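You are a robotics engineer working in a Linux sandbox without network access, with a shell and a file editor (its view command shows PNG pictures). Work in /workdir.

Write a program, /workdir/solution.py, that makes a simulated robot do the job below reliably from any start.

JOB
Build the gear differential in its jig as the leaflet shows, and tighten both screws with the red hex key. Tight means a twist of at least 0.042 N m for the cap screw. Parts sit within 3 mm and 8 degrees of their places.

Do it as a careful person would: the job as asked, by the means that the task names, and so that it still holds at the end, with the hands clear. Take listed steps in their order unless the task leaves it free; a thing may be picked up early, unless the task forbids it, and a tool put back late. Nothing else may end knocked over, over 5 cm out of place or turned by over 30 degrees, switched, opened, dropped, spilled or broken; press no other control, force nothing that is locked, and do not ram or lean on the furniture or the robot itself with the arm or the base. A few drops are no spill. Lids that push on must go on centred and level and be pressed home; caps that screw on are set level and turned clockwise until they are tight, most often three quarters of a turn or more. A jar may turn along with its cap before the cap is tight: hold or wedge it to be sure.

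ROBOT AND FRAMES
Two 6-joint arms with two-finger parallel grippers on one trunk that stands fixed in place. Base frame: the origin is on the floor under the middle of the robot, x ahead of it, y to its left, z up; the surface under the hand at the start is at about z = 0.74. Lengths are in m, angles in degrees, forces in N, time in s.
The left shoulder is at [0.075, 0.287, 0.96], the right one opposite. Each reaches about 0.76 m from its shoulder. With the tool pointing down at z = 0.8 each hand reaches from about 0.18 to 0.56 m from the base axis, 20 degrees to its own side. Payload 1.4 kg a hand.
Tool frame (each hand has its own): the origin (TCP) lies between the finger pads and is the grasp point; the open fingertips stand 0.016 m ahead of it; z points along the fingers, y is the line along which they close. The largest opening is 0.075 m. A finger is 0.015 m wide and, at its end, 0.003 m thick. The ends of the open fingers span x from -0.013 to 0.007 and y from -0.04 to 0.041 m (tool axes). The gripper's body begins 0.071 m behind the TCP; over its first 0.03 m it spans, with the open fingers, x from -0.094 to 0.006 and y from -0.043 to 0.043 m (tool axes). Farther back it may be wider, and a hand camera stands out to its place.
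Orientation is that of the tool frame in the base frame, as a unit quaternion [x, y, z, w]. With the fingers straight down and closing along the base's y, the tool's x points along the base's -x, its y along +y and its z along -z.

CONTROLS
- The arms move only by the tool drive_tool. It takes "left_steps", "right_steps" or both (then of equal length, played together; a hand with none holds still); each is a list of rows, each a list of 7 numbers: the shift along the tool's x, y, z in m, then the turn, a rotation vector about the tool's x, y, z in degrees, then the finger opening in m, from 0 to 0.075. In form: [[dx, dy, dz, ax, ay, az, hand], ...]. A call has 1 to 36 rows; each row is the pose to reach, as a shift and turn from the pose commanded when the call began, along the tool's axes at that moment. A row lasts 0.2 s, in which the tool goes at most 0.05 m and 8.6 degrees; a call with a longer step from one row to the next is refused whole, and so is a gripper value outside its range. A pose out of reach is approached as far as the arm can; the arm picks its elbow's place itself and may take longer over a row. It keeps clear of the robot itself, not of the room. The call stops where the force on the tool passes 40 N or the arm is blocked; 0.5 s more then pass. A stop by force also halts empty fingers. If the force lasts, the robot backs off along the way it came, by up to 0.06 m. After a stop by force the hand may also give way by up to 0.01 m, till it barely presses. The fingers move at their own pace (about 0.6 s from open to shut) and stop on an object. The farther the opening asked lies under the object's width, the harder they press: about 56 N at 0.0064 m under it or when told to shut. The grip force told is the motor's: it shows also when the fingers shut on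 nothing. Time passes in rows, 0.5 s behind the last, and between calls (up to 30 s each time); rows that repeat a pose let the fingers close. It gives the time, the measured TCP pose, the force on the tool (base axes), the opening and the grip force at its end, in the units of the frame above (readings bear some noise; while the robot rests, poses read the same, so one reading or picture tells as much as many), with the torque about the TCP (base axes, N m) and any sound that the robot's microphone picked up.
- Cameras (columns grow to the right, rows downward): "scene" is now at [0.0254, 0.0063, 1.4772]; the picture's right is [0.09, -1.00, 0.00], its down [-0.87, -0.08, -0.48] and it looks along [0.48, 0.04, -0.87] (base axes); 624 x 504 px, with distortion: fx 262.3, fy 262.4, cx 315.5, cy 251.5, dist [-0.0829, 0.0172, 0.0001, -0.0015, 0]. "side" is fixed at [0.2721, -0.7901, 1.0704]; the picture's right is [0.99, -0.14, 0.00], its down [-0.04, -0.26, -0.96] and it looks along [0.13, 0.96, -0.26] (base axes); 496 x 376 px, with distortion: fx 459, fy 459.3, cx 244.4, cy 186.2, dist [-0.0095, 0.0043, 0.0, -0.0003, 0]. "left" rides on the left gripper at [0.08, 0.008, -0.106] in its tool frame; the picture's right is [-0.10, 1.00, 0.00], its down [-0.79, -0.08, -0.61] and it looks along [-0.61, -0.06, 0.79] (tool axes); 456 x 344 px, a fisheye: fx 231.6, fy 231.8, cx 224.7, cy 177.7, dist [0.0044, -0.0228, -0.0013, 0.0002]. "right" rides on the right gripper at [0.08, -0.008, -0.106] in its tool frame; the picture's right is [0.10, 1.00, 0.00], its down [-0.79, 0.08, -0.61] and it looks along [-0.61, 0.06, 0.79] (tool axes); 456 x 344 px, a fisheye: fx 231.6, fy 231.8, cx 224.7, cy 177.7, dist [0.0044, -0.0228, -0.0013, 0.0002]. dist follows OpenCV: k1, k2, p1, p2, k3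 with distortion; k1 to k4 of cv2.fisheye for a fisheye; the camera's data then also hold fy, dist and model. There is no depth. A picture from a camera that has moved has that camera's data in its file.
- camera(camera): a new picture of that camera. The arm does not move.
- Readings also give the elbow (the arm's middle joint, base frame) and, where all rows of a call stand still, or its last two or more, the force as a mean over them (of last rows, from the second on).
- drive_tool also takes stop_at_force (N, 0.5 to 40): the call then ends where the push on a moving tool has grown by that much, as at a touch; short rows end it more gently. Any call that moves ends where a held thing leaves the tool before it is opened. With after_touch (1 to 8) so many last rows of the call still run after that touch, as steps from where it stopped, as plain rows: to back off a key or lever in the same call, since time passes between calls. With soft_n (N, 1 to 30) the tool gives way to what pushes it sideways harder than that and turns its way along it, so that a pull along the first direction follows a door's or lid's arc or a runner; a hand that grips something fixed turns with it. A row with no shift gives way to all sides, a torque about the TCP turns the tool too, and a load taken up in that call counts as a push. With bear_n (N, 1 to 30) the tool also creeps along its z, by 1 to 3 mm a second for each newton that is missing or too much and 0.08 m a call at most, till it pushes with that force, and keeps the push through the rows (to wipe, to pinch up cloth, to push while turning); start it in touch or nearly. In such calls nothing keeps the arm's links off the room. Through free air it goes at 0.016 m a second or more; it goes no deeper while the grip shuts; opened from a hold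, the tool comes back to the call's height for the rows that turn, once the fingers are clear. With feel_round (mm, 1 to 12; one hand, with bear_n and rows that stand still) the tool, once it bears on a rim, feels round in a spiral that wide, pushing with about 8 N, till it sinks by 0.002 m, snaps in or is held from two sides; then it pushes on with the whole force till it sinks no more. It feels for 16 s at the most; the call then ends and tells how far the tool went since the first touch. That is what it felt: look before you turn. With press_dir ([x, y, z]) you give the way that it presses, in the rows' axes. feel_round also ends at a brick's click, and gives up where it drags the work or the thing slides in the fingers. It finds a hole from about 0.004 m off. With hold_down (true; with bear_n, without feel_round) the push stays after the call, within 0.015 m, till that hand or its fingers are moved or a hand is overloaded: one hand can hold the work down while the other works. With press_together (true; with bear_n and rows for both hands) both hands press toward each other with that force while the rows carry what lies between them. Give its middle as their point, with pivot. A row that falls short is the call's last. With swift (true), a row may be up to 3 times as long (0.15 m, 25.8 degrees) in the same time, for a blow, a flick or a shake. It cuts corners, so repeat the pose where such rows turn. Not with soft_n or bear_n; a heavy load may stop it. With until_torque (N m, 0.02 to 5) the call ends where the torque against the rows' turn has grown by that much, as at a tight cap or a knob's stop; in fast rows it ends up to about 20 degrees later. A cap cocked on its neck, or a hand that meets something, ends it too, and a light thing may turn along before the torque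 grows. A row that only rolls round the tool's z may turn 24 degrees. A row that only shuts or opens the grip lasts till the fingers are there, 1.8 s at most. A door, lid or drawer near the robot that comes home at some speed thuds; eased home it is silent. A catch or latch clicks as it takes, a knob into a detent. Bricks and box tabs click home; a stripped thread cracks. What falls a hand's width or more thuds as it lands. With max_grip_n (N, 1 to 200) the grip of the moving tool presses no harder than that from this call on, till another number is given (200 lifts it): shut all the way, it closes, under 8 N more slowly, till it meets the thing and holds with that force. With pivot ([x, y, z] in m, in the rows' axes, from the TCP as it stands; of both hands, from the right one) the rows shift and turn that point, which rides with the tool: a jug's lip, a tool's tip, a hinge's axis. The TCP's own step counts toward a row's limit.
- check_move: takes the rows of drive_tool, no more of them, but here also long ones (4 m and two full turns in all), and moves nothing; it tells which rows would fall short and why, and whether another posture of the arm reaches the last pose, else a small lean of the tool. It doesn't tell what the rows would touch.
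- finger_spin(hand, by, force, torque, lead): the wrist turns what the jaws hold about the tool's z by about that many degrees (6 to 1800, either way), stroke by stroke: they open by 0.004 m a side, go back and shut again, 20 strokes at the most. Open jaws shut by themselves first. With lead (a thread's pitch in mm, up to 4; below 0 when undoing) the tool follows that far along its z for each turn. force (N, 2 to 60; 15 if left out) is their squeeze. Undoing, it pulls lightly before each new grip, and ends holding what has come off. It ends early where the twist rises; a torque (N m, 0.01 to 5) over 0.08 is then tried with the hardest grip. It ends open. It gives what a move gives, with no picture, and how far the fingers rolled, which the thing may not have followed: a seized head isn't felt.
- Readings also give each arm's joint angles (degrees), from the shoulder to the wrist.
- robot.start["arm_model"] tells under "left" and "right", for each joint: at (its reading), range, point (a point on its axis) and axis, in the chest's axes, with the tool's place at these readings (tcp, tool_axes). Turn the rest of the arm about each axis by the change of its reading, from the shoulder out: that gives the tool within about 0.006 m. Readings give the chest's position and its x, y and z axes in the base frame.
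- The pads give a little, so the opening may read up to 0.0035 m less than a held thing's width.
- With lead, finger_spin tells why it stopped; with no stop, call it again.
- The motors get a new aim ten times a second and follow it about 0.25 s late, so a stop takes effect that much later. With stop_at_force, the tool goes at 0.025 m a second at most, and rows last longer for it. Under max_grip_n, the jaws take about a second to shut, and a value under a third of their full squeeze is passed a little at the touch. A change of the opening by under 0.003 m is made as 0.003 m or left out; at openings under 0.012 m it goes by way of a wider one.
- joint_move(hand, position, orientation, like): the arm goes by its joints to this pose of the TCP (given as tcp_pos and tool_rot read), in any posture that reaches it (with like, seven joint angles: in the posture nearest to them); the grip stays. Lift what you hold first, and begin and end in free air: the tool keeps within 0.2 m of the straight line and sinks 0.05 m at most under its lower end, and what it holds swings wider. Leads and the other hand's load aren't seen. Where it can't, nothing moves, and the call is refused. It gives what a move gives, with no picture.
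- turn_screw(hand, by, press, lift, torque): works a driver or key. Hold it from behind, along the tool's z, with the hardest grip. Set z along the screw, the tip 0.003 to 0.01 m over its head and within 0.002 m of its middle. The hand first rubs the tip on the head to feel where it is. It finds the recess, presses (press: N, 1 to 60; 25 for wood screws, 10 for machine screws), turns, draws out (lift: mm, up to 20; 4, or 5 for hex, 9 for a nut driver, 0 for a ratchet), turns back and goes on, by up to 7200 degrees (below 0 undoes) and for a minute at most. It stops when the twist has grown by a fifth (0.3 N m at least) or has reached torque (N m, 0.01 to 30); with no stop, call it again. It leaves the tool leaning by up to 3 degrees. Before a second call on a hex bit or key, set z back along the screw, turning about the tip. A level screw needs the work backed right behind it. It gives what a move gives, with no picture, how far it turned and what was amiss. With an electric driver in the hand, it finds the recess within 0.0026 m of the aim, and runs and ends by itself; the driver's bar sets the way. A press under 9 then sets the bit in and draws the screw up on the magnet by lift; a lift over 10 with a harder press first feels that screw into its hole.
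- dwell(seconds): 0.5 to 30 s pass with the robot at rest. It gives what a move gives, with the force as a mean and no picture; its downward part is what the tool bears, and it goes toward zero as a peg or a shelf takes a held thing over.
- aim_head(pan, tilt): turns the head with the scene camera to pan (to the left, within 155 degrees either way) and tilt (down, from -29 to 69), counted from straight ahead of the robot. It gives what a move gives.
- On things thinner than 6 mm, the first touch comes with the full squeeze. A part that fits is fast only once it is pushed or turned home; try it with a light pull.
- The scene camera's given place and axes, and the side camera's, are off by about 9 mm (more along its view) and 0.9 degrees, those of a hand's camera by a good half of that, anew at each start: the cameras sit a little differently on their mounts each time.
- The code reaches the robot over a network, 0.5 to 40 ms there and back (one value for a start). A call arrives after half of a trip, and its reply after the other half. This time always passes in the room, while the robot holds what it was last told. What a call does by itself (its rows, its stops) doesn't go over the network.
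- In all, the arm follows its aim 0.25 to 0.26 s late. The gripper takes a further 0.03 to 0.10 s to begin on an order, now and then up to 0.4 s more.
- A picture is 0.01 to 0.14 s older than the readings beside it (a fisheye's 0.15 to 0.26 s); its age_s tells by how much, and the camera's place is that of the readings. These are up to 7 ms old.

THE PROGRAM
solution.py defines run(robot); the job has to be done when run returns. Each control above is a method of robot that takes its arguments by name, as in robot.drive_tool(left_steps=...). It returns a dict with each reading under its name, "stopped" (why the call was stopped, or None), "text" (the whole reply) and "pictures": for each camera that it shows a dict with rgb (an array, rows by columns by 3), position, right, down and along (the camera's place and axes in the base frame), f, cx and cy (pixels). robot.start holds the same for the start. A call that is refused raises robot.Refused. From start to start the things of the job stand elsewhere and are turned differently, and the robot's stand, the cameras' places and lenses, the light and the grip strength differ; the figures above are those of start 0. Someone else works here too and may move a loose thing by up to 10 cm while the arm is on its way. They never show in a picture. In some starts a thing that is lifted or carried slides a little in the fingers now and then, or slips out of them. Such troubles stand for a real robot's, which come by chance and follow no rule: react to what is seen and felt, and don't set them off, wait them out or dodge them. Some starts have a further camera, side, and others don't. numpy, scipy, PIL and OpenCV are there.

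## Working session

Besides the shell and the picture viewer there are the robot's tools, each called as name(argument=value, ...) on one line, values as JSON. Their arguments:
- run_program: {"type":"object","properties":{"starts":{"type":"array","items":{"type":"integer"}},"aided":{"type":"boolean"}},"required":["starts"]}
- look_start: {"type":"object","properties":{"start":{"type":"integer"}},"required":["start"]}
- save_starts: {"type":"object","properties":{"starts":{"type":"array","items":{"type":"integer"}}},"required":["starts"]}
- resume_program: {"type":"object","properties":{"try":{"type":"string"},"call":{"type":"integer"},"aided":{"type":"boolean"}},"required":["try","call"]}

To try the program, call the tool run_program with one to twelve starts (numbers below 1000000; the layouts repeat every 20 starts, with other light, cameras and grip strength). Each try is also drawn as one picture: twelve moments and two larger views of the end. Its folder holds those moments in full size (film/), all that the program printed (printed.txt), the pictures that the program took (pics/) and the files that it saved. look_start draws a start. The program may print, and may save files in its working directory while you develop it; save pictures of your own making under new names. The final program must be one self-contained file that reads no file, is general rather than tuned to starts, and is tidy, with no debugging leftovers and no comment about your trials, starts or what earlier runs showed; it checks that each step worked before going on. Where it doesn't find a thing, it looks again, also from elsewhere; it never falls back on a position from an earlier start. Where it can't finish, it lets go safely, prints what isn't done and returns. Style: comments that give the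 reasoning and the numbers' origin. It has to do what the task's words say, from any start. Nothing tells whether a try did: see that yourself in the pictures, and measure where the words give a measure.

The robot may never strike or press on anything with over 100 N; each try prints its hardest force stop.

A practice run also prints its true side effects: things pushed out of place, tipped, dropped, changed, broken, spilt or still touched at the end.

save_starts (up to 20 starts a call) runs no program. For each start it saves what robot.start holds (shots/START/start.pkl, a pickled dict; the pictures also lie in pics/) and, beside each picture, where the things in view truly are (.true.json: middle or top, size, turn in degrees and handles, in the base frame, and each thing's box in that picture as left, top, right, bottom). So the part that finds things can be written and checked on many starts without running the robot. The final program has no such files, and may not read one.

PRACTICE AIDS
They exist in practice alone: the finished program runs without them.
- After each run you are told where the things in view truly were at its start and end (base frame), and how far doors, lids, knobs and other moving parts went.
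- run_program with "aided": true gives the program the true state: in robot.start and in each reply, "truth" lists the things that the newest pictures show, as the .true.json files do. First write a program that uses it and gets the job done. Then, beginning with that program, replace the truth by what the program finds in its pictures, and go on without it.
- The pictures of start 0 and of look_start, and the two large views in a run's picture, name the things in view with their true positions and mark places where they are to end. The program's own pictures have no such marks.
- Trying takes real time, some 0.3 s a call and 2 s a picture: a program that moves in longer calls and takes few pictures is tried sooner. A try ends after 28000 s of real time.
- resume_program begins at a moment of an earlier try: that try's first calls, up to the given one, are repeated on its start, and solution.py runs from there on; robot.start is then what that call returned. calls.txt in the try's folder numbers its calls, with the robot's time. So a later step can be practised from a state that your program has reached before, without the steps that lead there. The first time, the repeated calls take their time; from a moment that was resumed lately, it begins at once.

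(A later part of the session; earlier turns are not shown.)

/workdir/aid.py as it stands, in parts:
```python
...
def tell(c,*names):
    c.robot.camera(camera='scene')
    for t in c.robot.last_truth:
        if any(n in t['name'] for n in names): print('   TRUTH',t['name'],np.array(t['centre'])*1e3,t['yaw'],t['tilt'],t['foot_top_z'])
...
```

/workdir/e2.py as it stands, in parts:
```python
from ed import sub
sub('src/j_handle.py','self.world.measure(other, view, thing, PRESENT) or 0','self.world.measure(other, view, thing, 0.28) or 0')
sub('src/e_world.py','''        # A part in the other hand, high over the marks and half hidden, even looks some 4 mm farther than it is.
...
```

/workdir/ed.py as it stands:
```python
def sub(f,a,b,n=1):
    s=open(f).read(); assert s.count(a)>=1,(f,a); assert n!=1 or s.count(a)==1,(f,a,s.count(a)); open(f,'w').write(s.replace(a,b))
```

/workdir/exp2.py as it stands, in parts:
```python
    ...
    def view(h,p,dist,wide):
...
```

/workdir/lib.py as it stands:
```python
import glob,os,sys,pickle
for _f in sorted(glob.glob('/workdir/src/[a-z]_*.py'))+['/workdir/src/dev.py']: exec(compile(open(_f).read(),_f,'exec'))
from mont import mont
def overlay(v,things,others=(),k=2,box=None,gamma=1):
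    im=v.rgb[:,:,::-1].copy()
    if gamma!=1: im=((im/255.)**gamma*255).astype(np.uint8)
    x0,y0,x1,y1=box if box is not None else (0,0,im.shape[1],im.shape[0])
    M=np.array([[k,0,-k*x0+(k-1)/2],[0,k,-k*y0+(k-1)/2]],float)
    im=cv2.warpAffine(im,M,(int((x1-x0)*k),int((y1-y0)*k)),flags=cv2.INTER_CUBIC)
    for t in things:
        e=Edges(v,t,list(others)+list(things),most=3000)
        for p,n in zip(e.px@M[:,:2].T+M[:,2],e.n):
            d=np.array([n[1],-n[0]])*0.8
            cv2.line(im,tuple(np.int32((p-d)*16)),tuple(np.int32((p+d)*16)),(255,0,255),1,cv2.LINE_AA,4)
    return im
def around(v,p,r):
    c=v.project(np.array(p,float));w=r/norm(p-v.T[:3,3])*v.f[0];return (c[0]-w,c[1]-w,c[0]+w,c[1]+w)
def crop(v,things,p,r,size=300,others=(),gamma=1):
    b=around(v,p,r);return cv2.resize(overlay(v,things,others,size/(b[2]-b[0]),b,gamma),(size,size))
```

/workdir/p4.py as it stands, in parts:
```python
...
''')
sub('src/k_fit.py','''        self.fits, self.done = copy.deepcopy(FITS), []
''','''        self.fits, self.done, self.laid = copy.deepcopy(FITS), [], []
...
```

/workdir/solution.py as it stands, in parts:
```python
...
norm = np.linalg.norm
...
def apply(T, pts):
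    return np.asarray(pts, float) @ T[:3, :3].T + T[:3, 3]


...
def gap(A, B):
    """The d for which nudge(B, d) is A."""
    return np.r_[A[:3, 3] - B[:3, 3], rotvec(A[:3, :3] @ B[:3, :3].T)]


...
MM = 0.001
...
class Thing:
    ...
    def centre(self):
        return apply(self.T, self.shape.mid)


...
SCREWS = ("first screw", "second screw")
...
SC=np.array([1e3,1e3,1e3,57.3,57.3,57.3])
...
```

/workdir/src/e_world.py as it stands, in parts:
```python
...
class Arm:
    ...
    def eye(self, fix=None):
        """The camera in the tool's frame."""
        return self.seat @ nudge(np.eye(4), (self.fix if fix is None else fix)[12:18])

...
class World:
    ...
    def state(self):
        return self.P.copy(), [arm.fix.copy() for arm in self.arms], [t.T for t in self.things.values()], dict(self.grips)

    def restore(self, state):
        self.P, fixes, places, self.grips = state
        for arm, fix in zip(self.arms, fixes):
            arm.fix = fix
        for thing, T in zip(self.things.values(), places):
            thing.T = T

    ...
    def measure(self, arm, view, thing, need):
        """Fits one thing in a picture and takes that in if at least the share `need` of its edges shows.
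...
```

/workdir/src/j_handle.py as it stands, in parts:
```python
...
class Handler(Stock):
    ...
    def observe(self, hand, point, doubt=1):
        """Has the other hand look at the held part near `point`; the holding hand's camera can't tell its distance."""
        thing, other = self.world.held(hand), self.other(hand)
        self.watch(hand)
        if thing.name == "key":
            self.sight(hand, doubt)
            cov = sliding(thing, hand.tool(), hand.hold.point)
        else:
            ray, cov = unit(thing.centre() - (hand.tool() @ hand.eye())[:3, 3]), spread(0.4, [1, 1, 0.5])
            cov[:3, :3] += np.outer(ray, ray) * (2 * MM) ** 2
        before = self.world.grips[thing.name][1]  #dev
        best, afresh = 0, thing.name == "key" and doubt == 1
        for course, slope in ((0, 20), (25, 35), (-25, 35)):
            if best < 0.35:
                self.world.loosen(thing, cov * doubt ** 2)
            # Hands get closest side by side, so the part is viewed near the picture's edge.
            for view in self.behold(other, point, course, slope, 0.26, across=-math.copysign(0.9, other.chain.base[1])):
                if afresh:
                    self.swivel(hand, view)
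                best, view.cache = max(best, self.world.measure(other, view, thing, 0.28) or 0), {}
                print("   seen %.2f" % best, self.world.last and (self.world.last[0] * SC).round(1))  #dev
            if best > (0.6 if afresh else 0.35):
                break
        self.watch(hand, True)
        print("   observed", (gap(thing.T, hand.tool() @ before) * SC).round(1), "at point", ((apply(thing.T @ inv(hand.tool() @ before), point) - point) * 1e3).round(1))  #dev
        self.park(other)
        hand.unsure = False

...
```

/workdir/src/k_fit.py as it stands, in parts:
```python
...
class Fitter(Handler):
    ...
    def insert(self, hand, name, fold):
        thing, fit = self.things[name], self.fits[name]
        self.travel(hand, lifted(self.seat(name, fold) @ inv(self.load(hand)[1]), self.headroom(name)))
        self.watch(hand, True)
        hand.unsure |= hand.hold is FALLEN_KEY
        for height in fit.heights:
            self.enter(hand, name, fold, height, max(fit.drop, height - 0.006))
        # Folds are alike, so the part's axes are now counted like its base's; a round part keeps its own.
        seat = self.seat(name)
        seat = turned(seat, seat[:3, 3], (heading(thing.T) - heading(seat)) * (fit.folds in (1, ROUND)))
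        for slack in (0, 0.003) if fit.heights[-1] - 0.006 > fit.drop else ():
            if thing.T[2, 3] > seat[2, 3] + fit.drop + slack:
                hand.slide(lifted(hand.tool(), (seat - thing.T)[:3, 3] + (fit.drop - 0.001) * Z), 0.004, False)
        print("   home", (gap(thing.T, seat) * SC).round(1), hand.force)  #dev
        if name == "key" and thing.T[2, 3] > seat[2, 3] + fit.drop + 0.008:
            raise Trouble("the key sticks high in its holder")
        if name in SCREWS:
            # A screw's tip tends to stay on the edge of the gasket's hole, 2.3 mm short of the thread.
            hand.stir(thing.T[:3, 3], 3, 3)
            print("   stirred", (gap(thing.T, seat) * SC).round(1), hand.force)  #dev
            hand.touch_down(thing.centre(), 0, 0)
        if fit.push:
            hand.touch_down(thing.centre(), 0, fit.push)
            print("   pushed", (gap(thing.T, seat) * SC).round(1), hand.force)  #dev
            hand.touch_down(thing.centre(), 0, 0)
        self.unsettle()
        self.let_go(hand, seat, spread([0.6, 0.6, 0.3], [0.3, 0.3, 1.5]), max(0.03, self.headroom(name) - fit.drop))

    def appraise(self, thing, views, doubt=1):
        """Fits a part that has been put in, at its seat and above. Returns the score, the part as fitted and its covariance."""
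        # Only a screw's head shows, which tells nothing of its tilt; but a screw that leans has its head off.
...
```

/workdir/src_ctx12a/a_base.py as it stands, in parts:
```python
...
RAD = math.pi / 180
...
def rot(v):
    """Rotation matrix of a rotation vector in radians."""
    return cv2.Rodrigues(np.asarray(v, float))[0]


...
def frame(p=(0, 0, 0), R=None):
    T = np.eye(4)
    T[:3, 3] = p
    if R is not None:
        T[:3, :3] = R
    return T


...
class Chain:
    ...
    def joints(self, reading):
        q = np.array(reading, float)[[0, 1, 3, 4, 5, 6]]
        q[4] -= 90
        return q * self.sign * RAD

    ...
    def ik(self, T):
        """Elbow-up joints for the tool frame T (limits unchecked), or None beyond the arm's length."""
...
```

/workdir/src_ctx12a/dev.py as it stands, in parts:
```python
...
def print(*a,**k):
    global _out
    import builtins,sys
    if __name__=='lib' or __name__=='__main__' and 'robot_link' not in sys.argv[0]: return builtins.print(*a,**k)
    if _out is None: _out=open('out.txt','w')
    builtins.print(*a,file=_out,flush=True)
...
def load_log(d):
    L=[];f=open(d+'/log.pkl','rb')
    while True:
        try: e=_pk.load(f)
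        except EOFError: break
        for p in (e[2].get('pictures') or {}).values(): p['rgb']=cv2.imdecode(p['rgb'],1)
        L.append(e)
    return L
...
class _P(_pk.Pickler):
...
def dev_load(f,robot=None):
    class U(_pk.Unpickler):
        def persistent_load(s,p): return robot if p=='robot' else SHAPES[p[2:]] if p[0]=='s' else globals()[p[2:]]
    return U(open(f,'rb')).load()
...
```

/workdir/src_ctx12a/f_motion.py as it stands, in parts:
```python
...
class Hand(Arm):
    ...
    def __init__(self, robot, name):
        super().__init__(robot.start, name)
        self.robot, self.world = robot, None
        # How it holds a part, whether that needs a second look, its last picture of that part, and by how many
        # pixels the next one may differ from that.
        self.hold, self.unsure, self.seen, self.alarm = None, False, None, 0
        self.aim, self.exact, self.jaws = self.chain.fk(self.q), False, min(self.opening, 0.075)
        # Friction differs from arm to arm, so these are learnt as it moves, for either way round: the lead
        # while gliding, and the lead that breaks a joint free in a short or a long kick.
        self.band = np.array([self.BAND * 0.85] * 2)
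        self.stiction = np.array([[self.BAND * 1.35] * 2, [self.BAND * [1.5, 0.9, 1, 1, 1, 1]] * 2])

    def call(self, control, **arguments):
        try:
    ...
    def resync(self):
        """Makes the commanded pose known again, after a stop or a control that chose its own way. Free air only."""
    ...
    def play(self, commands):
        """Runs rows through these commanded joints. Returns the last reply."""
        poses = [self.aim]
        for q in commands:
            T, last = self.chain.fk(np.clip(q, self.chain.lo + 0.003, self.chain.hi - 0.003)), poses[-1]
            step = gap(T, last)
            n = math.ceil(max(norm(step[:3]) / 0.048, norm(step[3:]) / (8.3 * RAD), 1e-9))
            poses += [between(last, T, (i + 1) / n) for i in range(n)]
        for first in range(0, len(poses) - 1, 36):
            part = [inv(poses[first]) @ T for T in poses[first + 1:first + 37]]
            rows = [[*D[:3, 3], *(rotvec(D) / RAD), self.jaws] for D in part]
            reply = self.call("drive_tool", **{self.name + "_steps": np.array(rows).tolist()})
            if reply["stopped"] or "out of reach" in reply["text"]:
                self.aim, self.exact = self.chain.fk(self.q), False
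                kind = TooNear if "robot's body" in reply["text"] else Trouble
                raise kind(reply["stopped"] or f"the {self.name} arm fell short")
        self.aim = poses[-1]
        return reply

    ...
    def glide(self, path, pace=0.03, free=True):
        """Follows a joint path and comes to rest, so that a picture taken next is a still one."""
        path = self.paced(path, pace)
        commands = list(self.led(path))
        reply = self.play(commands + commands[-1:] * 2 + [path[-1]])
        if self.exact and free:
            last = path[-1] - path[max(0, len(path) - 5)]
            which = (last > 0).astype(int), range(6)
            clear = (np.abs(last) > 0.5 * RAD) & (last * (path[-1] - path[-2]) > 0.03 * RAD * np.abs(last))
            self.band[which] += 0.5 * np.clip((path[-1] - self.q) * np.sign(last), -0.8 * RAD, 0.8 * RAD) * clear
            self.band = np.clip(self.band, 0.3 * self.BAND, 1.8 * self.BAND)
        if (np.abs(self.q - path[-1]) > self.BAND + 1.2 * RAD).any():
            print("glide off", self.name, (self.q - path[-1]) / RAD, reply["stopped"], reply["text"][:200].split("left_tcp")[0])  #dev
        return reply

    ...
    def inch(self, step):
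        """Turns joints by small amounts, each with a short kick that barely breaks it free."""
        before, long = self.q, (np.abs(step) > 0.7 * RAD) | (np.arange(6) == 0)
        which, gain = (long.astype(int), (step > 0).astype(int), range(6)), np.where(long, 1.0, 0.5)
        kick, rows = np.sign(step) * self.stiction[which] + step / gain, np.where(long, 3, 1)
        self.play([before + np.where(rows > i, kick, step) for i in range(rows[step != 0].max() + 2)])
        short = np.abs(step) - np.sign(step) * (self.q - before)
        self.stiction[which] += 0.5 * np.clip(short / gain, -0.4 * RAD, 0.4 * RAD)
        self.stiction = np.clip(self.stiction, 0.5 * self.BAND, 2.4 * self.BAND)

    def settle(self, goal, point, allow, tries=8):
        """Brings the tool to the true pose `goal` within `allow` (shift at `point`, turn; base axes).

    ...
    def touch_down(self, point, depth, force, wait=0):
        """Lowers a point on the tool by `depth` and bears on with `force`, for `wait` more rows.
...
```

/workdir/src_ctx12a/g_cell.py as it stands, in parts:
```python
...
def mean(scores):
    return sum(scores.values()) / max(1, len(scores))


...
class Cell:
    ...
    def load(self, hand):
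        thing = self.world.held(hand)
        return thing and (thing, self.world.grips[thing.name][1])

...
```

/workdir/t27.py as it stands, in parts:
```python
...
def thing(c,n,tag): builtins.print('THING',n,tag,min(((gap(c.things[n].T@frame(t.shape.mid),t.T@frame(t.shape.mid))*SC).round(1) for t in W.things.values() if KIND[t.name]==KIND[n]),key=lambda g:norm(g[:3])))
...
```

```bash
cd /workdir && cat > t60.py <<'E'
import sys
from lib import *
d=sys.argv[1];lo=int(sys.argv[2]);hi=int(sys.argv[3]);h=sys.argv[4]
L=load_log(d)
c=dev_load(d+'/cp_second_screw_tight.pkl');H=getattr(c,h)
last=None;aim=None
g=lambda r: H.chain.joints(r[h+'_joint angles'])/RAD
for i,(name,k,r,tag) in enumerate(L):
    if name=='joint_move' and k['hand']==h: aim=frame(k['position'],Rotation.from_quat(k['orientation']).as_matrix())
    if name=='drive_tool' and h+'_steps' in k and aim is not None:
        rows=np.array(k[h+'_steps']);P=[aim@frame(x[:3],rot(x[3:6]*RAD)) for x in rows];aim=P[-1]
        q=g(r)
        if lo<=i<=hi:
            C=[H.chain.ik(p)/RAD for p in P];w=lambda a:((a+180)%360-180).round(1)
            print(i,len(rows),'first',w(C[0]-last) if len(rows)<6 else w(C[-2]-q),'last',w(C[-1]-last),'dq',(q-last).round(1),r[h+'_ft_force'])
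    if h+'_joint angles' in r: last=g(r)
print(last)
E
python3 t60.py runs/041_start216 966 1022 right
```

```text
967 5 first [-0.8 -0.   0.  -2.1  0.   0. ] last [-0.1 -0.   0.  -1.6  0.   0. ] dq [-0.1  0.   0.3 -1.4 -0.2  0. ] [2.4, 3.1, 3.0]
968 5 first [-0.1 -3.4 -0.   0.   2.2 -2.3] last [-0.1 -0.4 -0.   0.   0.2 -1.5] dq [-0.1 -0.6  1.  -0.2  0.4 -1.6] [-1.3, -0.3, -0.7]
969 5 first [ 0.  -3.2  0.  -1.7 -1.7  2.7] last [ 0.  -0.4  0.  -1.1 -0.2  2. ] dq [ 0.  -0.5  0.7 -1.4 -0.3  1.8] [0.6, 0.1, -0.1]
970 3 first [ 0.  -3.  -0.  -0.   1.7 -2. ] last [ 0.  -0.3 -0.  -0.   0.1 -0.5] dq [ 0.1 -0.4  0.6 -0.1  0.3 -0.4] [1.5, 1.2, 0.4]
971 5 first [ 0.  -2.8  0.   0.  -1.4 -2.8] last [ 0.  -0.3  0.   0.  -0.1 -2. ] dq [ 0.  -0.2  0.4  0.  -0.1 -1.8] [1.4, 1.1, 0.7]
972 5 first [-0.  -2.9  0.  -1.5  0.   3. ] last [-0.  -0.3  0.  -0.9  0.   2.2] dq [ 0.  -0.3  0.7 -1.5  0.   2.2] [-0.1, -0.4, 1.8]
973 3 first [-0.  -3.1  0.   0.   0.   1.5] last [-0.  -0.4  0.   0.   0.   0.2] dq [ 0.  -0.4  0.4  0.   0.   0.2] [1.2, 1.3, 0.6]
974 5 first [-0.  -2.9  0.   0.   0.  -2.2] last [-0.  -0.3  0.   0.   0.  -1.3] dq [-0.1 -0.2  0.5  0.   0.  -1.4] [0.8, 0.7, 1.0]
975 4 first [0.  2.2 0.2 0.1 0.2 0. ] last [0.  2.8 0.6 0.3 0.5 0.1] dq [ 0.1  0.3  0.5 -0.6 -0.1  0. ] [0.0, -0.8, 6.5]
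977 6 first [0.3 0.5 0.2 0.5 1.4 1.1] last [  0.6  -2.1   4.5 -10.    4.3  33.4] dq [  0.3  -2.6   4.3 -10.5   2.9  32.3] [2.6, 2.1, 5.4]
978 6 first [0.3 0.2 0.6 0.6 1.4 0.9] last [ 0.7 -2.3  5.  -7.8  8.5 31.4] dq [ 0.4 -2.5  4.4 -8.4  7.1 30.5] [1.8, 1.4, 4.9]
979 6 first [ 0.3  3.  -1.2  2.3  1.3  1. ] last [ 0.9  2.3  0.4 -0.5 10.7 30.1] dq [ 0.6 -0.7  1.6 -2.8  9.4 29.1] [-1.2, -2.1, 4.3]
980 6 first [ 0.3  3.  -1.   2.5  1.4  1.1] last [ 0.9  4.1 -2.9  6.1 10.5 30.3] dq [ 0.6  1.1 -1.9  3.6  9.1 29.2] [-2.0, -1.7, 4.9]
981 6 first [ 0.4  3.2 -1.3  2.6  1.3  1.2] last [ 0.8  5.9 -6.1 11.7  8.  31.6] dq [ 0.4  2.7 -4.8  9.1  6.7 30.4] [-1.4, -2.4, 4.0]
982 6 first [-0.1  3.2 -1.3  2.   0.6  1.1] last [-0.2  7.8 -9.3 15.6  2.6 33.9] dq [-0.1  4.6 -8.  13.6  2.  32.8] [-2.5, -1.4, 5.1]
983 2 first [-0.  -1.8  0.9 -1.7  0.8 -3.5] last [-0.  -1.8  0.9 -1.7  0.8 -3.5] dq [ 0.  -1.1  1.4 -1.8  0.1 -2.5] [1.5, 2.2, 0.0]
984 7 first [-0.  -0.6 -2.8  2.8  0.1  0.2] last [-0.  -0.1 -1.4  1.5  0.  -0. ] dq [ 0.   0.  -0.1  0.1 -0.1 -0.2] [1.7, 1.1, 0.7]
985 7 first [-0.1 -0.5 -2.6  2.6  0.  -0. ] last [-0.1 -0.1 -1.3  1.5  0.  -0. ] dq [ 0.   0.  -0.3  0.3  0.   0. ] [1.9, 1.8, 0.7]
986 7 first [-0.  -0.4 -2.5  2.4  0.  -0. ] last [-0.  -0.  -1.   1.2  0.  -0. ] dq [ 0.   0.  -0.1  0.2  0.   0. ] [1.6, 2.2, -0.3]
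987 29 first [-0.1  1.5 -2.4  1.5 -0.9 -1. ] last [ -2.3   0.9  -2.7   1.6 -37.2 179.4] dq [  -2.2    1.    -1.9    1.5  -37.  -180.5] [1.8, 1.6, -0.8]
989 5 first [ 0.  -0.  -0.  -2.  -1.5  0. ] last [ 0.  -0.  -0.  -1.5 -0.1  0. ] dq [ 0.1 -0.1  0.4 -1.  -0.1  0. ] [2.7, 1.9, 2.9]
990 5 first [-0.  -3.3  0.   0.   0.  -3.9] last [-0.  -0.4  0.   0.   0.  -3. ] dq [ 0.  -0.6  0.8 -0.1  0.  -3.1] [0.1, 0.7, 0.3]
991 5 first [-0.8 -0.  -0.  -2.1  0.   4. ] last [-0.1 -0.  -0.  -1.3  0.   3.2] dq [-0.1 -0.2  0.5 -1.8  0.   3.3] [2.6, 2.5, 3.3]
992 3 first [ 0.  -3.   0.   0.   1.5  2.6] last [ 0.  -0.4  0.   0.   0.1  0.7] dq [ 0.  -0.1  0.3 -0.1  0.1  0.7] [1.2, 1.2, 2.8]
993 3 first [ 0.  -3.2  0.   0.  -1.4 -1.8] last [ 0.  -0.4  0.   0.  -0.1 -0.4] dq [ 0.  -0.6  0.5 -0.1 -0.1 -0.3] [1.2, 0.4, 0.4]
994 5 first [ 0.  -0.   0.   0.  -0.  -2.2] last [ 0.  -0.   0.   0.  -0.  -1.4] dq [ 0.   0.   0.9 -0.3 -0.1 -1.4] [0.6, 0.8, 0.3]
995 5 first [-0.  -3.5 -0.   0.  -1.3 -2.2] last [-0.  -0.6 -0.   0.  -0.1 -1.4] dq [ 0.  -0.7  1.2 -0.7  0.  -1.5] [0.6, 0.5, -0.5]
996 5 first [-0.  -3.5  0.  -1.4  0.   3.1] last [-0.  -0.6  0.  -0.9  0.   2.4] dq [ 0.  -0.5  0.5 -0.9  0.   2.4] [0.8, -0.2, 0.5]
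997 4 first [-0.   2.1  0.2  0.1  0.2  0. ] last [-0.   2.7  0.6  0.4  0.5  0.1] dq [ 0.   0.4  0.2 -0.3  0.   0. ] [0.4, -0.1, 8.0]
999 6 first [0.2 0.6 0.1 0.4 1.5 1.1] last [ 0.4 -2.2  4.7 -9.9  4.2 32.2] dq [  0.2  -2.8   4.6 -10.3   2.7  31.1] [2.4, 1.6, 6.4]
1000 6 first [0.3 0.  0.7 0.4 1.5 1.1] last [ 0.8 -2.4  5.  -7.9  8.6 31.4] dq [ 0.5 -2.4  4.3 -8.3  7.1 30.3] [2.5, 1.5, 4.1]
1001 6 first [ 0.3  2.2 -0.8  1.1  1.3  0.8] last [ 0.9  1.1  1.3 -2.2 10.9 30.3] dq [ 0.6 -1.1  2.1 -3.3  9.6 29.5] [-2.4, -1.4, 4.3]
1002 6 first [ 0.5  2.8 -0.7  2.4  1.5  1. ] last [ 1.   4.3 -3.2  6.5 10.6 30.1] dq [ 0.5  1.5 -2.5  4.1  9.1 29.1] [-1.8, -1.7, 4.1]
1003 6 first [ 0.4  3.1 -1.2  2.6  1.3  1.2] last [ 0.9  5.8 -5.9 11.7  8.1 31.6] dq [ 0.5  2.7 -4.7  9.1  6.8 30.4] [-0.8, -2.0, 6.3]
1004 6 first [ 0.1  3.2 -1.2  1.9  0.7  1. ] last [-0.   7.8 -9.3 15.7  2.7 33.8] dq [-0.1  4.6 -8.1 13.8  2.  32.8] [-1.7, -0.8, 4.1]
1005 2 first [ 0.1 -1.7  0.9 -1.7  0.8 -3.3] last [ 0.1 -1.7  0.9 -1.7  0.8 -3.3] dq [ 0.1 -1.1  1.5 -2.   0.1 -2.3] [1.8, 2.9, 1.6]
1006 7 first [ 0.1 -0.6 -2.9  2.9  0.1  0.2] last [-0.  -0.1 -1.4  1.5  0.  -0. ] dq [-0.1  0.   0.   0.1 -0.1 -0.2] [2.4, 1.7, -0.4]
1007 7 first [ 0.  -0.6 -2.7  2.7 -0.  -0. ] last [ 0.  -0.1 -1.4  1.5 -0.  -0. ] dq [ 0.   0.  -0.2  0.2  0.   0. ] [1.2, 1.5, 0.9]
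1008 7 first [-0.  -0.4 -2.7  2.6  0.  -0. ] last [ 0.  -0.1 -1.2  1.2 -0.  -0. ] dq [ 0.  -0.1  0.   0.1  0.   0. ] [1.7, 0.9, -0.2]
1009 29 first [-0.   1.6 -2.4  1.4 -0.7 -0.9] last [ -2.3   1.3  -3.6   2.7 -37.5 177. ] dq [  -2.3    1.3   -2.7    2.8  -37.5 -183.1] [0.7, 0.6, 1.0]
1011 5 first [-0.  -0.  -0.  -2.3  0.   1.6] last [-0.  -0.  -0.  -1.8  0.   0.9] dq [ 0.   0.   0.7 -1.9  0.   1. ] [2.4, 0.7, 0.3]
1012 5 first [-0.  -3.4 -0.  -0.   0.  -2.3] last [-0.  -0.5 -0.  -0.   0.  -1.5] dq [ 0.  -0.6  0.8 -0.2  0.1 -1.6] [1.5, 1.2, 0.4]
1013 5 first [ 0.  -3.  -0.   0.  -0.  -2.5] last [ 0.  -0.4 -0.   0.  -0.  -1.8] dq [ 0.  -0.5  0.7 -0.1  0.  -2. ] [0.4, 0.4, 0.3]
1014 5 first [ 0.  -2.7 -0.  -1.7  1.5  3.8] last [ 0.  -0.3 -0.  -1.2  0.1  3.1] dq [ 0.  -0.3  1.  -1.5  0.   3. ] [0.2, -0.4, 0.5]
1015 5 first [ 0.  -3.3 -0.   0.  -1.4 -2.1] last [ 0.  -0.6 -0.   0.  -0.1 -1.5] dq [ 0.  -0.7  1.1 -0.5  0.  -1.4] [2.1, 2.0, -0.1]
1016 5 first [ 0.  -3.  -0.  -1.4 -0.   2.8] last [ 0.  -0.5 -0.  -0.9 -0.   2.1] dq [ 0.  -0.5  0.8 -1.2  0.   1.9] [-0.5, 1.1, 0.8]
1017 5 first [-0.  -3.1  0.   0.  -1.5 -1.8] last [-0.  -0.5  0.   0.  -0.1 -1.2] dq [ 0.  -0.5  0.7 -0.1 -0.1 -1.4] [0.5, 0.5, 0.0]
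1018 5 first [-0.  -2.9 -0.   0.   0.  -2.1] last [-0.  -0.4 -0.   0.   0.  -1.6] dq [ 0.  -0.5  0.5 -0.1  0.  -1.5] [1.9, 1.5, 1.0]
1019 4 first [0.  2.3 0.2 0.1 0.2 0. ] last [0.  2.9 0.6 0.4 0.5 0.1] dq [ 0.1  0.3  0.6 -0.6  0.1  0. ] [0.0, -1.3, 6.1]
1021 6 first [ 0.2  0.3  0.5 -0.1  1.5  1.2] last [ 0.2 -1.4  3.3 -9.5  3.8 34.4] dq [ 0.  -1.7  2.8 -9.4  2.3 33.2] [2.0, 2.3, 6.0]
1022 6 first [0.3 0.2 0.5 0.4 1.6 2.1] last [ 0.9 -2.8  5.8 -8.9  8.4 31.7] dq [ 0.6 -3.   5.3 -9.3  6.8 29.6] [1.7, 0.9, 3.9]
[-29.5   0.5 103.7  74.1  -2.9 -24.6]
```

```bash
cd /workdir && cat > t61.py <<'E'
import sys,glob,pickle
from lib import *
from multiprocessing import Pool
def one(d):
    f=open(d+'/log.pkl','rb');L=[]
    while True:
        try: L.append(pickle.load(f))
        except Exception: break
    cp=max(glob.glob(d+'/cp_*.pkl'),key=lambda p:__import__('os').path.getmtime(p));c=dev_load(cp);o=[]
    for h in ('left','right'):
        H=getattr(c,h);last=None;aim=None;U=[[] for _ in range(6)]
        g=lambda r: H.chain.joints(r[h+'_joint angles'])/RAD
        for i,(name,k,r,tag) in enumerate(L):
            if name=='joint_move' and k['hand']==h: aim=frame(k['position'],Rotation.from_quat(k['orientation']).as_matrix())
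            if name=='drive_tool' and h+'_steps' in k and aim is not None:
                rows=np.array(k[h+'_steps']);P=[aim@frame(x[:3],rot(x[3:6]*RAD)) for x in rows];aim=P[-1]
                if len(rows) in (3,5) and np.abs(rows[:,:6]).max()>0:
                    C=[H.chain.ik(p) for p in P]
                    if all(x is not None for x in C):
                        D=(np.array(C)/RAD-last+180)%360-180
                        for j in range(6):
                            if np.abs(D[:,j]).max()<0.09: U[j].append((g(r)-last)[j])
            if h+'_joint angles' in r: last=g(r)
        if len(U[2])>5: o.append('%s %s n%4d mean %s  frac>.25 %s band2 %s band3 %s'%(d[-3:],h[0],len(U[2]),np.array([np.mean(u) if u else 0 for u in U]).round(2),np.array([np.mean(np.abs(u)>.25) if u else 0 for u in U]).round(2),(H.band[:,2]/RAD).round(2),(H.band[:,3]/RAD).round(2)))
    return '\n'.join(o)
with Pool(4) as p: print('\n'.join(p.map(one,sorted(glob.glob('runs/041_*')))))
E
time python3 t61.py; nproc
```

```text
202 l n  64 mean [ 0.    0.    0.06 -0.07  0.   -0.  ]  frac>.25 [0.   0.   0.06 0.1  0.   0.  ] band2 [1.12 0.47] band3 [0.62 0.6 ]
202 r n 196 mean [ 0.   -0.    0.01  0.01  0.   -0.01]  frac>.25 [0.   0.01 0.03 0.02 0.   0.  ] band2 [0.85 0.29] band3 [0.71 0.53]
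204 l n  42 mean [-0.02 -0.   -0.02  0.03 -0.01  0.01]  frac>.25 [0.   0.   0.05 0.08 0.   0.  ] band2 [0.73 0.99] band3 [0.82 0.42]
204 r n 201 mean [ 0.   -0.    0.01  0.01 -0.    0.  ]  frac>.25 [0.   0.   0.06 0.   0.   0.  ] band2 [0.6  0.71] band3 [1.09 0.79]
206 l n 337 mean [-0.01  0.   -0.01  0.04  0.   -0.  ]  frac>.25 [0.   0.   0.04 0.05 0.   0.  ] band2 [0.87 0.3 ] band3 [1.01 0.6 ]
206 r n   9 mean [ 0.02  0.   -0.01  0.1   0.    0.  ]  frac>.25 [0.  0.  0.  0.2 0.  0. ] band2 [0.88 1.07] band3 [0.64 0.44]
207 l n  42 mean [ 0.    0.    0.01  0.01 -0.   -0.01]  frac>.25 [0. 0. 0. 0. 0. 0.] band2 [1.04 0.58] band3 [0.75 0.7 ]
207 r n 128 mean [ 0.    0.    0.   -0.   -0.    0.01]  frac>.25 [0. 0. 0. 0. 0. 0.] band2 [1.16 0.66] band3 [0.75 0.72]
209 l n 260 mean [-0.01 -0.    0.09 -0.01 -0.   -0.01]  frac>.25 [0.   0.   0.14 0.02 0.   0.02] band2 [1.53 0.26] band3 [0.48 1.41]
209 r n  75 mean [0.01 0.01 0.04 0.02 0.   0.01]  frac>.25 [0.01 0.   0.16 0.   0.   0.  ] band2 [0.79 0.81] band3 [1.   0.77]
211 l n  64 mean [-0.01  0.    0.    0.01 -0.01  0.  ]  frac>.25 [0. 0. 0. 0. 0. 0.] band2 [0.99 0.75] band3 [1.   0.76]
211 r n 101 mean [-0.    0.    0.   -0.    0.01 -0.  ]  frac>.25 [0.   0.   0.01 0.   0.   0.  ] band2 [0.93 0.76] band3 [1.23 0.42]
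212 l n  28 mean [-0.    0.    0.04  0.01 -0.01 -0.02]  frac>.25 [0.   0.   0.04 0.   0.   0.  ] band2 [1.23 0.5 ] band3 [0.82 0.74]
212 r n 194 mean [-0.01  0.   -0.01  0.    0.01  0.  ]  frac>.25 [0.   0.   0.01 0.01 0.   0.  ] band2 [1.08 0.83] band3 [0.85 0.89]
213 l n  49 mean [-0.    0.    0.01 -0.02  0.   -0.01]  frac>.25 [0.   0.   0.   0.03 0.   0.  ] band2 [0.79 1.25] band3 [1.02 0.35]
213 r n 267 mean [-0.06 -0.    0.03 -0.01  0.01 -0.02]  frac>.25 [0.02 0.   0.04 0.   0.   0.  ] band2 [0.88 1.06] band3 [0.98 0.57]
215 l n  52 mean [-0.01  0.   -0.   -0.02 -0.   -0.01]  frac>.25 [0.   0.   0.02 0.   0.   0.  ] band2 [1.06 0.62] band3 [0.92 0.75]
215 r n 134 mean [-0.01  0.    0.01  0.    0.    0.  ]  frac>.25 [0. 0. 0. 0. 0. 0.] band2 [1.32 0.8 ] band3 [0.8 0.7]
216 l n  86 mean [ 0.01 -0.01 -0.01  0.01 -0.08 -0.  ]  frac>.25 [0.   0.   0.02 0.02 0.12 0.  ] band2 [1.09 0.79] band3 [1.01 0.85]
216 r n 344 mean [ 0.01 -0.02  0.54 -0.21 -0.01  0.01]  frac>.25 [0.   0.01 0.8  0.34 0.   0.  ] band2 [1.53 0.56] band3 [0.33 0.89]
217 l n  65 mean [-0.03  0.   -0.01 -0.02  0.01  0.  ]  frac>.25 [0.   0.   0.09 0.   0.   0.  ] band2 [1.35 0.67] band3 [0.75 0.89]
217 r n 564 mean [ 0.02 -0.02  0.24 -0.09  0.01 -0.04]  frac>.25 [0.01 0.01 0.41 0.12 0.02 0.04] band2 [1.53 0.36] band3 [0.58 0.9 ]
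219 l n  58 mean [ 0.   -0.01 -0.03  0.04  0.01  0.01]  frac>.25 [0.   0.   0.07 0.14 0.   0.  ] band2 [1.49 0.62] band3 [0.9  0.85]
219 r n 163 mean [-0.01  0.    0.05 -0.01  0.01 -0.01]  frac>.25 [0.   0.   0.09 0.01 0.   0.  ] band2 [1.09 0.75] band3 [0.91 0.54]
2
real	0m2.228s
user	0m3.542s
sys	0m0.311s
```

```bash
cd /workdir && grep -n -E "blocked|fell short|trying again|pushed|home" runs/041_start202/out.txt | tail -22 | cut -c1-220; grep -n -B3 -A6 "seen 0.68" runs/041_start217/out.txt | cut -c1-200 | head -60; grep -h "   seen" runs/041_*/out.txt | sort -k2 | awk '{print}' | cut -c1-80 | tail -150 | awk 'NR%2==0' | head -80
```

```text
166:   home [ 0.1  0.2 -0.5  0.3  0.1  0.1] [0.1 0.  0.6]
212:   home [ 0.3 -0.2 24.6 -0.  -0.2  0. ] [ 1.6 -1.4 -0.1]
272:   home [  0.5  -0.8   5.4   0.    0.2 179.7] [ 0.1 -1.7  0.3]
313:   home [-0.7 -0.1 -0.8  0.   0.3  0. ] [ 0.9 -1.3  0.7]
350:   home [  0.1  -0.2   2.3  -0.3  -0.1 -90. ] [ 1.  -0.9  0. ]
394:   home [ -0.5   0.3  -0.2  -0.1   0.1 -90. ] [1.6 0.2 1.4]
430:   home [ 0.4  1.4  0.8  0.  -0.1 -0.1] [0.9 1.3 0.8]
479:   home [-1.3 -0.4  2.7 -0.4  0.8  0. ] [-0.1 -0.5  3.9]
711:   home [-0.  -0.   9.  -0.  -0.3 -0. ] [-1.5  0.3 -0.2]
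758:   home [-0.1  0.4 -1.1 -0.   0.2 -0.1] [-0.4 -1.2 -0.6]
759:   pushed [-0.7  1.3 -4.4 -0.2  0.5 -0. ] [-0.7 -2.9 20. ]
878:   home [ 1.1  1.   0.2  0.  -0.  -0. ] [ 1.   1.5 -0.7]
879:  [821 drive_tool] stopped in row 5 (right hand): the arm was blocked; the commanded pose is now the measured one | right joints allow a turn about the tool's z of: [110.0, -110.0] ; stops so far: 1
880:stopped in row 5 (right hand): the arm was blocked; the commanded pose is now the measured one; trying again
948:   home [ 0.7  1.4  0.2 -0.2 -0.3  0.1] [-0.5 -1.4  2.3]
949:  [872 drive_tool] stopped in row 5 (right hand): the arm was blocked; the commanded pose is now the measured one | right joints allow a turn about the tool's z of: [120.0, -110.0] ; stops so far: 2
950:stopped in row 5 (right hand): the arm was blocked; the commanded pose is now the measured one; trying again
1001:   home [-0.4  1.1 -0.  -0.   0.3  0.2] [ 0.4 -0.5  1.1]
1003:the right arm fell short; trying again
1072:   home [ 0.1  0.2 -0.2  0.1 -0.3  0. ] [-0.7  0.1  1.7]
1073:   pushed [-1.9  0.9 -4.2  0.6  0.3 -0.4] [ 0.3  0.2 14.6]
587- look 347 right jig 0.87|flange board 0.95|gear board 0.98|case 0.68 
588- look 348 right jig 0.87|flange board 0.95|gear board 0.97|case 0.67 
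589- look 350 left gear board 0.95|jig 0.74|flange board 0.96 
590:   seen 0.68 [ 1.7 -2.7 -2.5  1.8 -1.  -0.5]
591- look 351 right jig 0.89|flange board 0.95|gear board 0.97|case 0.66 
592-   observed [ 0.3  0.2  0.1  1.1 -1.1 -1. ] at point [0.3 0.2 0.1]
593-  settle 7 [ 0.82  0.85  2.08 -1.93  2.4   0.32]
594- look 361 right jig 0.88|flange board 0.94|gear board 0.96|case 0.69 
595-  settle gives up 3 [ 0.11  0.53  0.34 -3.3   2.85  0.24]
596-   hover 0 [ 0.4 -0.  35.7  3.3 -2.8 -0.2]
--
741- look 532 left gear board 0.95|jig 0.58|flange board 0.97 
742-   seen 0.00 [-0.1  0.6  0.3 -0.1  0.  -0.1]
743- look 534 left gear board 0.97|jig 0.67|flange board 0.96 
744:   seen 0.68 [-0.8  9.1 17.   0.3  1.2  0. ]
745- look 535 right gear board 0.96|jig 0.95|flange board 0.96|ring 0.70 
746-   watch 0.00 0.00 [0. 0. 0. 0. 0. 0.] None 
747-   watch 0.00 0.00 [0. 0. 0. 0. 0. 0.] None 
748-   observed [-0.4  0.5  9.8  0.2  0.8  0. ] at point [-0.3  0.4  9.8]
749-  settle 7 [ 0.04 -0.31 -1.62  0.1   0.22 -1.99]
750- look 546 right gear board 0.98|jig 0.90|ring 0.66|flange board 0.95 
   seen 0.00 [ 0.2 -0.2 -0.4  0.1  0.1 -0.1]
   seen 0.00 [ 0.8  1.4 -1.7  0.7 -0.5  0. ]
   seen 0.00 [-0.   0.2  0.1 -0.1  0.1  0. ]
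   seen 0.00 [-0. -0.  0.  0.  0. -0.]
   seen 0.00 [-0.1  0.5  0.1  0.1  0.2 -0.1]
   seen 0.00 [-0.1  0.6  0.3 -0.1  0.  -0.1]
   seen 0.00 [-0.2  0.6  0.3 -0.   0.  -0. ]
   seen 0.00 [-0.3  0.5  0.2 -0.4  0.1 -0.1]
   seen 0.00 [-0.3  1.   0.6 -0.1  0.2 -0.2]
   seen 0.00 [-0.4  1.6  0.5 -0.2  0.1  0. ]
   seen 0.00 [-0.6  1.7  1.1 -0.2 -0.1 -0.1]
   seen 0.00 [-1.   1.5 -1.1  0.2  0.1  0.1]
   seen 0.38 [-0.9 -2.   5.2  0.7  1.  -0.5]
   seen 0.50 [ 0.3 -3.  -4.4  0.2  0.2 -0. ]
   seen 0.54 [ 0.1  0.2  0.1 -0.  -0.   0. ]
   seen 0.59 [ 1.5 -3.4 -7.6 -0.6 -0.4  0. ]
   seen 0.68 [-0.8  9.1 17.   0.3  1.2  0. ]
   seen 0.73 [ 4.9 -4.6 -5.4 -0.9  0.3  0.3]
   seen 0.76 [ 6.8 -5.9 -8.  -0.1 -0.   0.1]
   seen 0.81 [ 3.  -4.3 -2.7 -0.1  0.3  0.1]
   seen 0.85 [ 2.5  9.9 -5.4  0.2 -0.4 -0.1]
   seen 0.86 [ 2.  -2.7 -3.   0.  -0.2  0.1]
   seen 0.87 [ 2.1 -3.7 -2.1 -0.9 -0.  -0.8]
   seen 0.87 [-1.  -8.6 -3.2 -0.6  0.2 -1.3]
   seen 0.88 [-0.7 -4.4 -3.7  0.1 -0.3  0.1]
   seen 0.89 [ 1.8 -3.3 -1.3 -0.4 -1.4  0.4]
   seen 0.89 [ 2.9  7.9 -3.2  0.1  0.5  0.2]
   seen 0.90 [ 0.3  0.8 -0.2 -0.1 -1.1 -0.4]
   seen 0.90 [ 1.4  2.8 -2.6 -0.  -0.2  0. ]
   seen 0.90 [-0.9 -6.8 -3.7 -0.9 -0.  -0.7]
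   seen 0.91 [ 1.1 -6.5 -2.7 -0.2 -0.2 -0.3]
   seen 0.92 [ 2.5 -4.  -3.4 -0.4 -0.6  0. ]
   seen 0.94 [ 3.4 -2.3 -2.8  1.  -1.1  1. ]
   seen 0.94 [ 4.9 -4.7 -6.   0.1  0.3  0.3]
   seen 0.95 [-1.2 -9.8 -3.7 -0.6  0.2 -1.3]
   seen 0.97 [ 2.7  3.3 -2.4  0.1  0.7 -0.4]
```

```bash
cd /workdir && cp -r src src_ctx13a && cat > e1.py <<'E'
from ed import sub
f='src/f_motion.py'
sub(f,'''        self.stiction = np.array([[self.BAND * 1.35] * 2, [self.BAND * [1.5, 0.9, 1, 1, 1, 1]] * 2])
''','''        self.stiction = np.array([[self.BAND * 1.35] * 2, [self.BAND * [1.5, 0.9, 1, 1, 1, 1]] * 2])
        self.sag = 0.0  # of the elbow under the weight it bears; more than its band would let it creep at each step
''')
sub(f,'''        poses = [self.aim]
        for q in commands:
''','''        poses, self.sag = [self.aim], np.clip(self.sag, -RAD, 2 * RAD)
        for q in np.array(commands) - self.sag * np.eye(6)[2]:
''')
sub(f,'''            self.band = np.clip(self.band, 0.3 * self.BAND, 1.8 * self.BAND)
''','''            # Friction is alike both ways, so what the elbow needs more one way is its sag.
            self.sag, self.band[:, 2] = self.sag + (self.band[0, 2] - self.band[1, 2]) / 2, self.band[:, 2].mean()
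            self.band = np.clip(self.band, 0.3 * self.BAND, 1.8 * self.BAND)
''')
sub(f,'''        self.stiction = np.clip(self.stiction, 0.5 * self.BAND, 2.4 * self.BAND)
''','''        self.stiction = np.clip(self.stiction, 0.5 * self.BAND, 2.4 * self.BAND)
        if step[2] == 0 and abs(self.q[2] - before[2]) > 0.25 * RAD:
            self.sag += 0.5 * np.clip(self.q[2] - before[2], -0.6 * RAD, 0.6 * RAD)
''')
f='src/k_fit.py'
sub(f,'''            hand.touch_down(thing.centre(), 0, fit.push)
            print("   pushed", (gap(thing.T, seat) * SC).round(1), hand.force)  #dev
            hand.touch_down(thing.centre(), 0, 0)
''','''            try:
                hand.touch_down(thing.centre(), 0, fit.push)
                print("   pushed", (gap(thing.T, seat) * SC).round(1), hand.force)  #dev
                hand.touch_down(thing.centre(), 0, 0)
            except Trouble:
                # A wrist that pushes from the side gives so far that it counts as blocked; the pictures will tell.
                hand.resync()
''')
f='src/j_handle.py'
sub(f,'''                best, view.cache = max(best, self.world.measure(other, view, thing, 0.28) or 0), {}
''','''                state, held = self.world.state(), apply(self.load(hand)[1], hand.hold.point)
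                score, view.cache = self.world.measure(other, view, thing, 0.28) or 0, {}
                if thing.name in SCREWS and norm(apply(self.load(hand)[1], hand.hold.point) - held) > 5 * MM:
                    self.world.restore(state)  # its head would have left the pads, so that was something else
                else:
                    best = max(best, score)
''')
E
python3 e1.py; grep -n -A14 "def state" src/e_world.py; grep -n -A22 "def correct" src/e_world.py; cat mk.sh; ./build.sh && grep -n -E "print|dev|SC\b" solution.py | head -30; python3 -m pyflakes solution.py 2>&1 | head; awk 'length>130' solution.py | wc -l; wc -l solution.py
```

```text
118:    def state(self):
119-        return self.P.copy(), [arm.fix.copy() for arm in self.arms], [t.T for t in self.things.values()], dict(self.grips)
120-
121-    def restore(self, state):
122-        self.P, fixes, places, self.grips = state
123-        for arm, fix in zip(self.arms, fixes):
124-            arm.fix = fix
125-        for thing, T in zip(self.things.values(), places):
126-            thing.T = T
127-
128-    def read(self, reply):
129-        self.time = reply["t"]
130-        for arm in self.arms:
131-            before = arm.q
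132-            arm.read(reply)
147:    def correct(self, A, S, found, left):
148-        """Takes in that the quantity A x, of covariance S, was `found`, with the covariance `left`."""
149-        K = self.P @ A.T @ np.linalg.inv(S)
150-        self.P -= K @ (S - left) @ K.T
151-        x = K @ found
152-        for arm in self.arms:
153-            arm.fix += x[self.slot[arm.name]]
154-        for name, thing in self.things.items():
155-            mid = frame(thing.shape.mid)
156-            step = mid @ nudge(np.eye(4), x[self.slot[name]]) @ inv(mid)
157-            thing.T = thing.T @ step
158-            if name in self.grips:
159-                self.grips[name] = self.grips[name][0], self.grips[name][1] @ step
160-        self.carry()
161-
162-    def leverage(self, thing, about):
163-        """How the state shifts (at the point `about`) and turns a thing."""
164-        A = np.zeros((6, len(self.P)))
165-        if thing.name in self.slot:
166-            R = thing.T[:3, :3]
167-            A[:, self.slot[thing.name]] = np.block([[R, np.cross(R.T, about - thing.centre()).T], [0 * R, R]])
168-        arm = self.grips[thing.name][0] if thing.name in self.grips else next(
169-            (a for a in self.arms if thing.name == a.name + " fingers"), None)
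export OMP_NUM_THREADS=1 OPENBLAS_NUM_THREADS=1
(python3 t26.py $1 > /tmp/m1.txt 2>&1 & python3 t26.py $2 > /tmp/m2.txt 2>&1; wait); python3 mks.py
python3.13: No module named pyflakes
16
3025 solution.pySorry: IndentationError: expected an indented block after 'if' statement on line 1013 (solution.py, line 1014)
```

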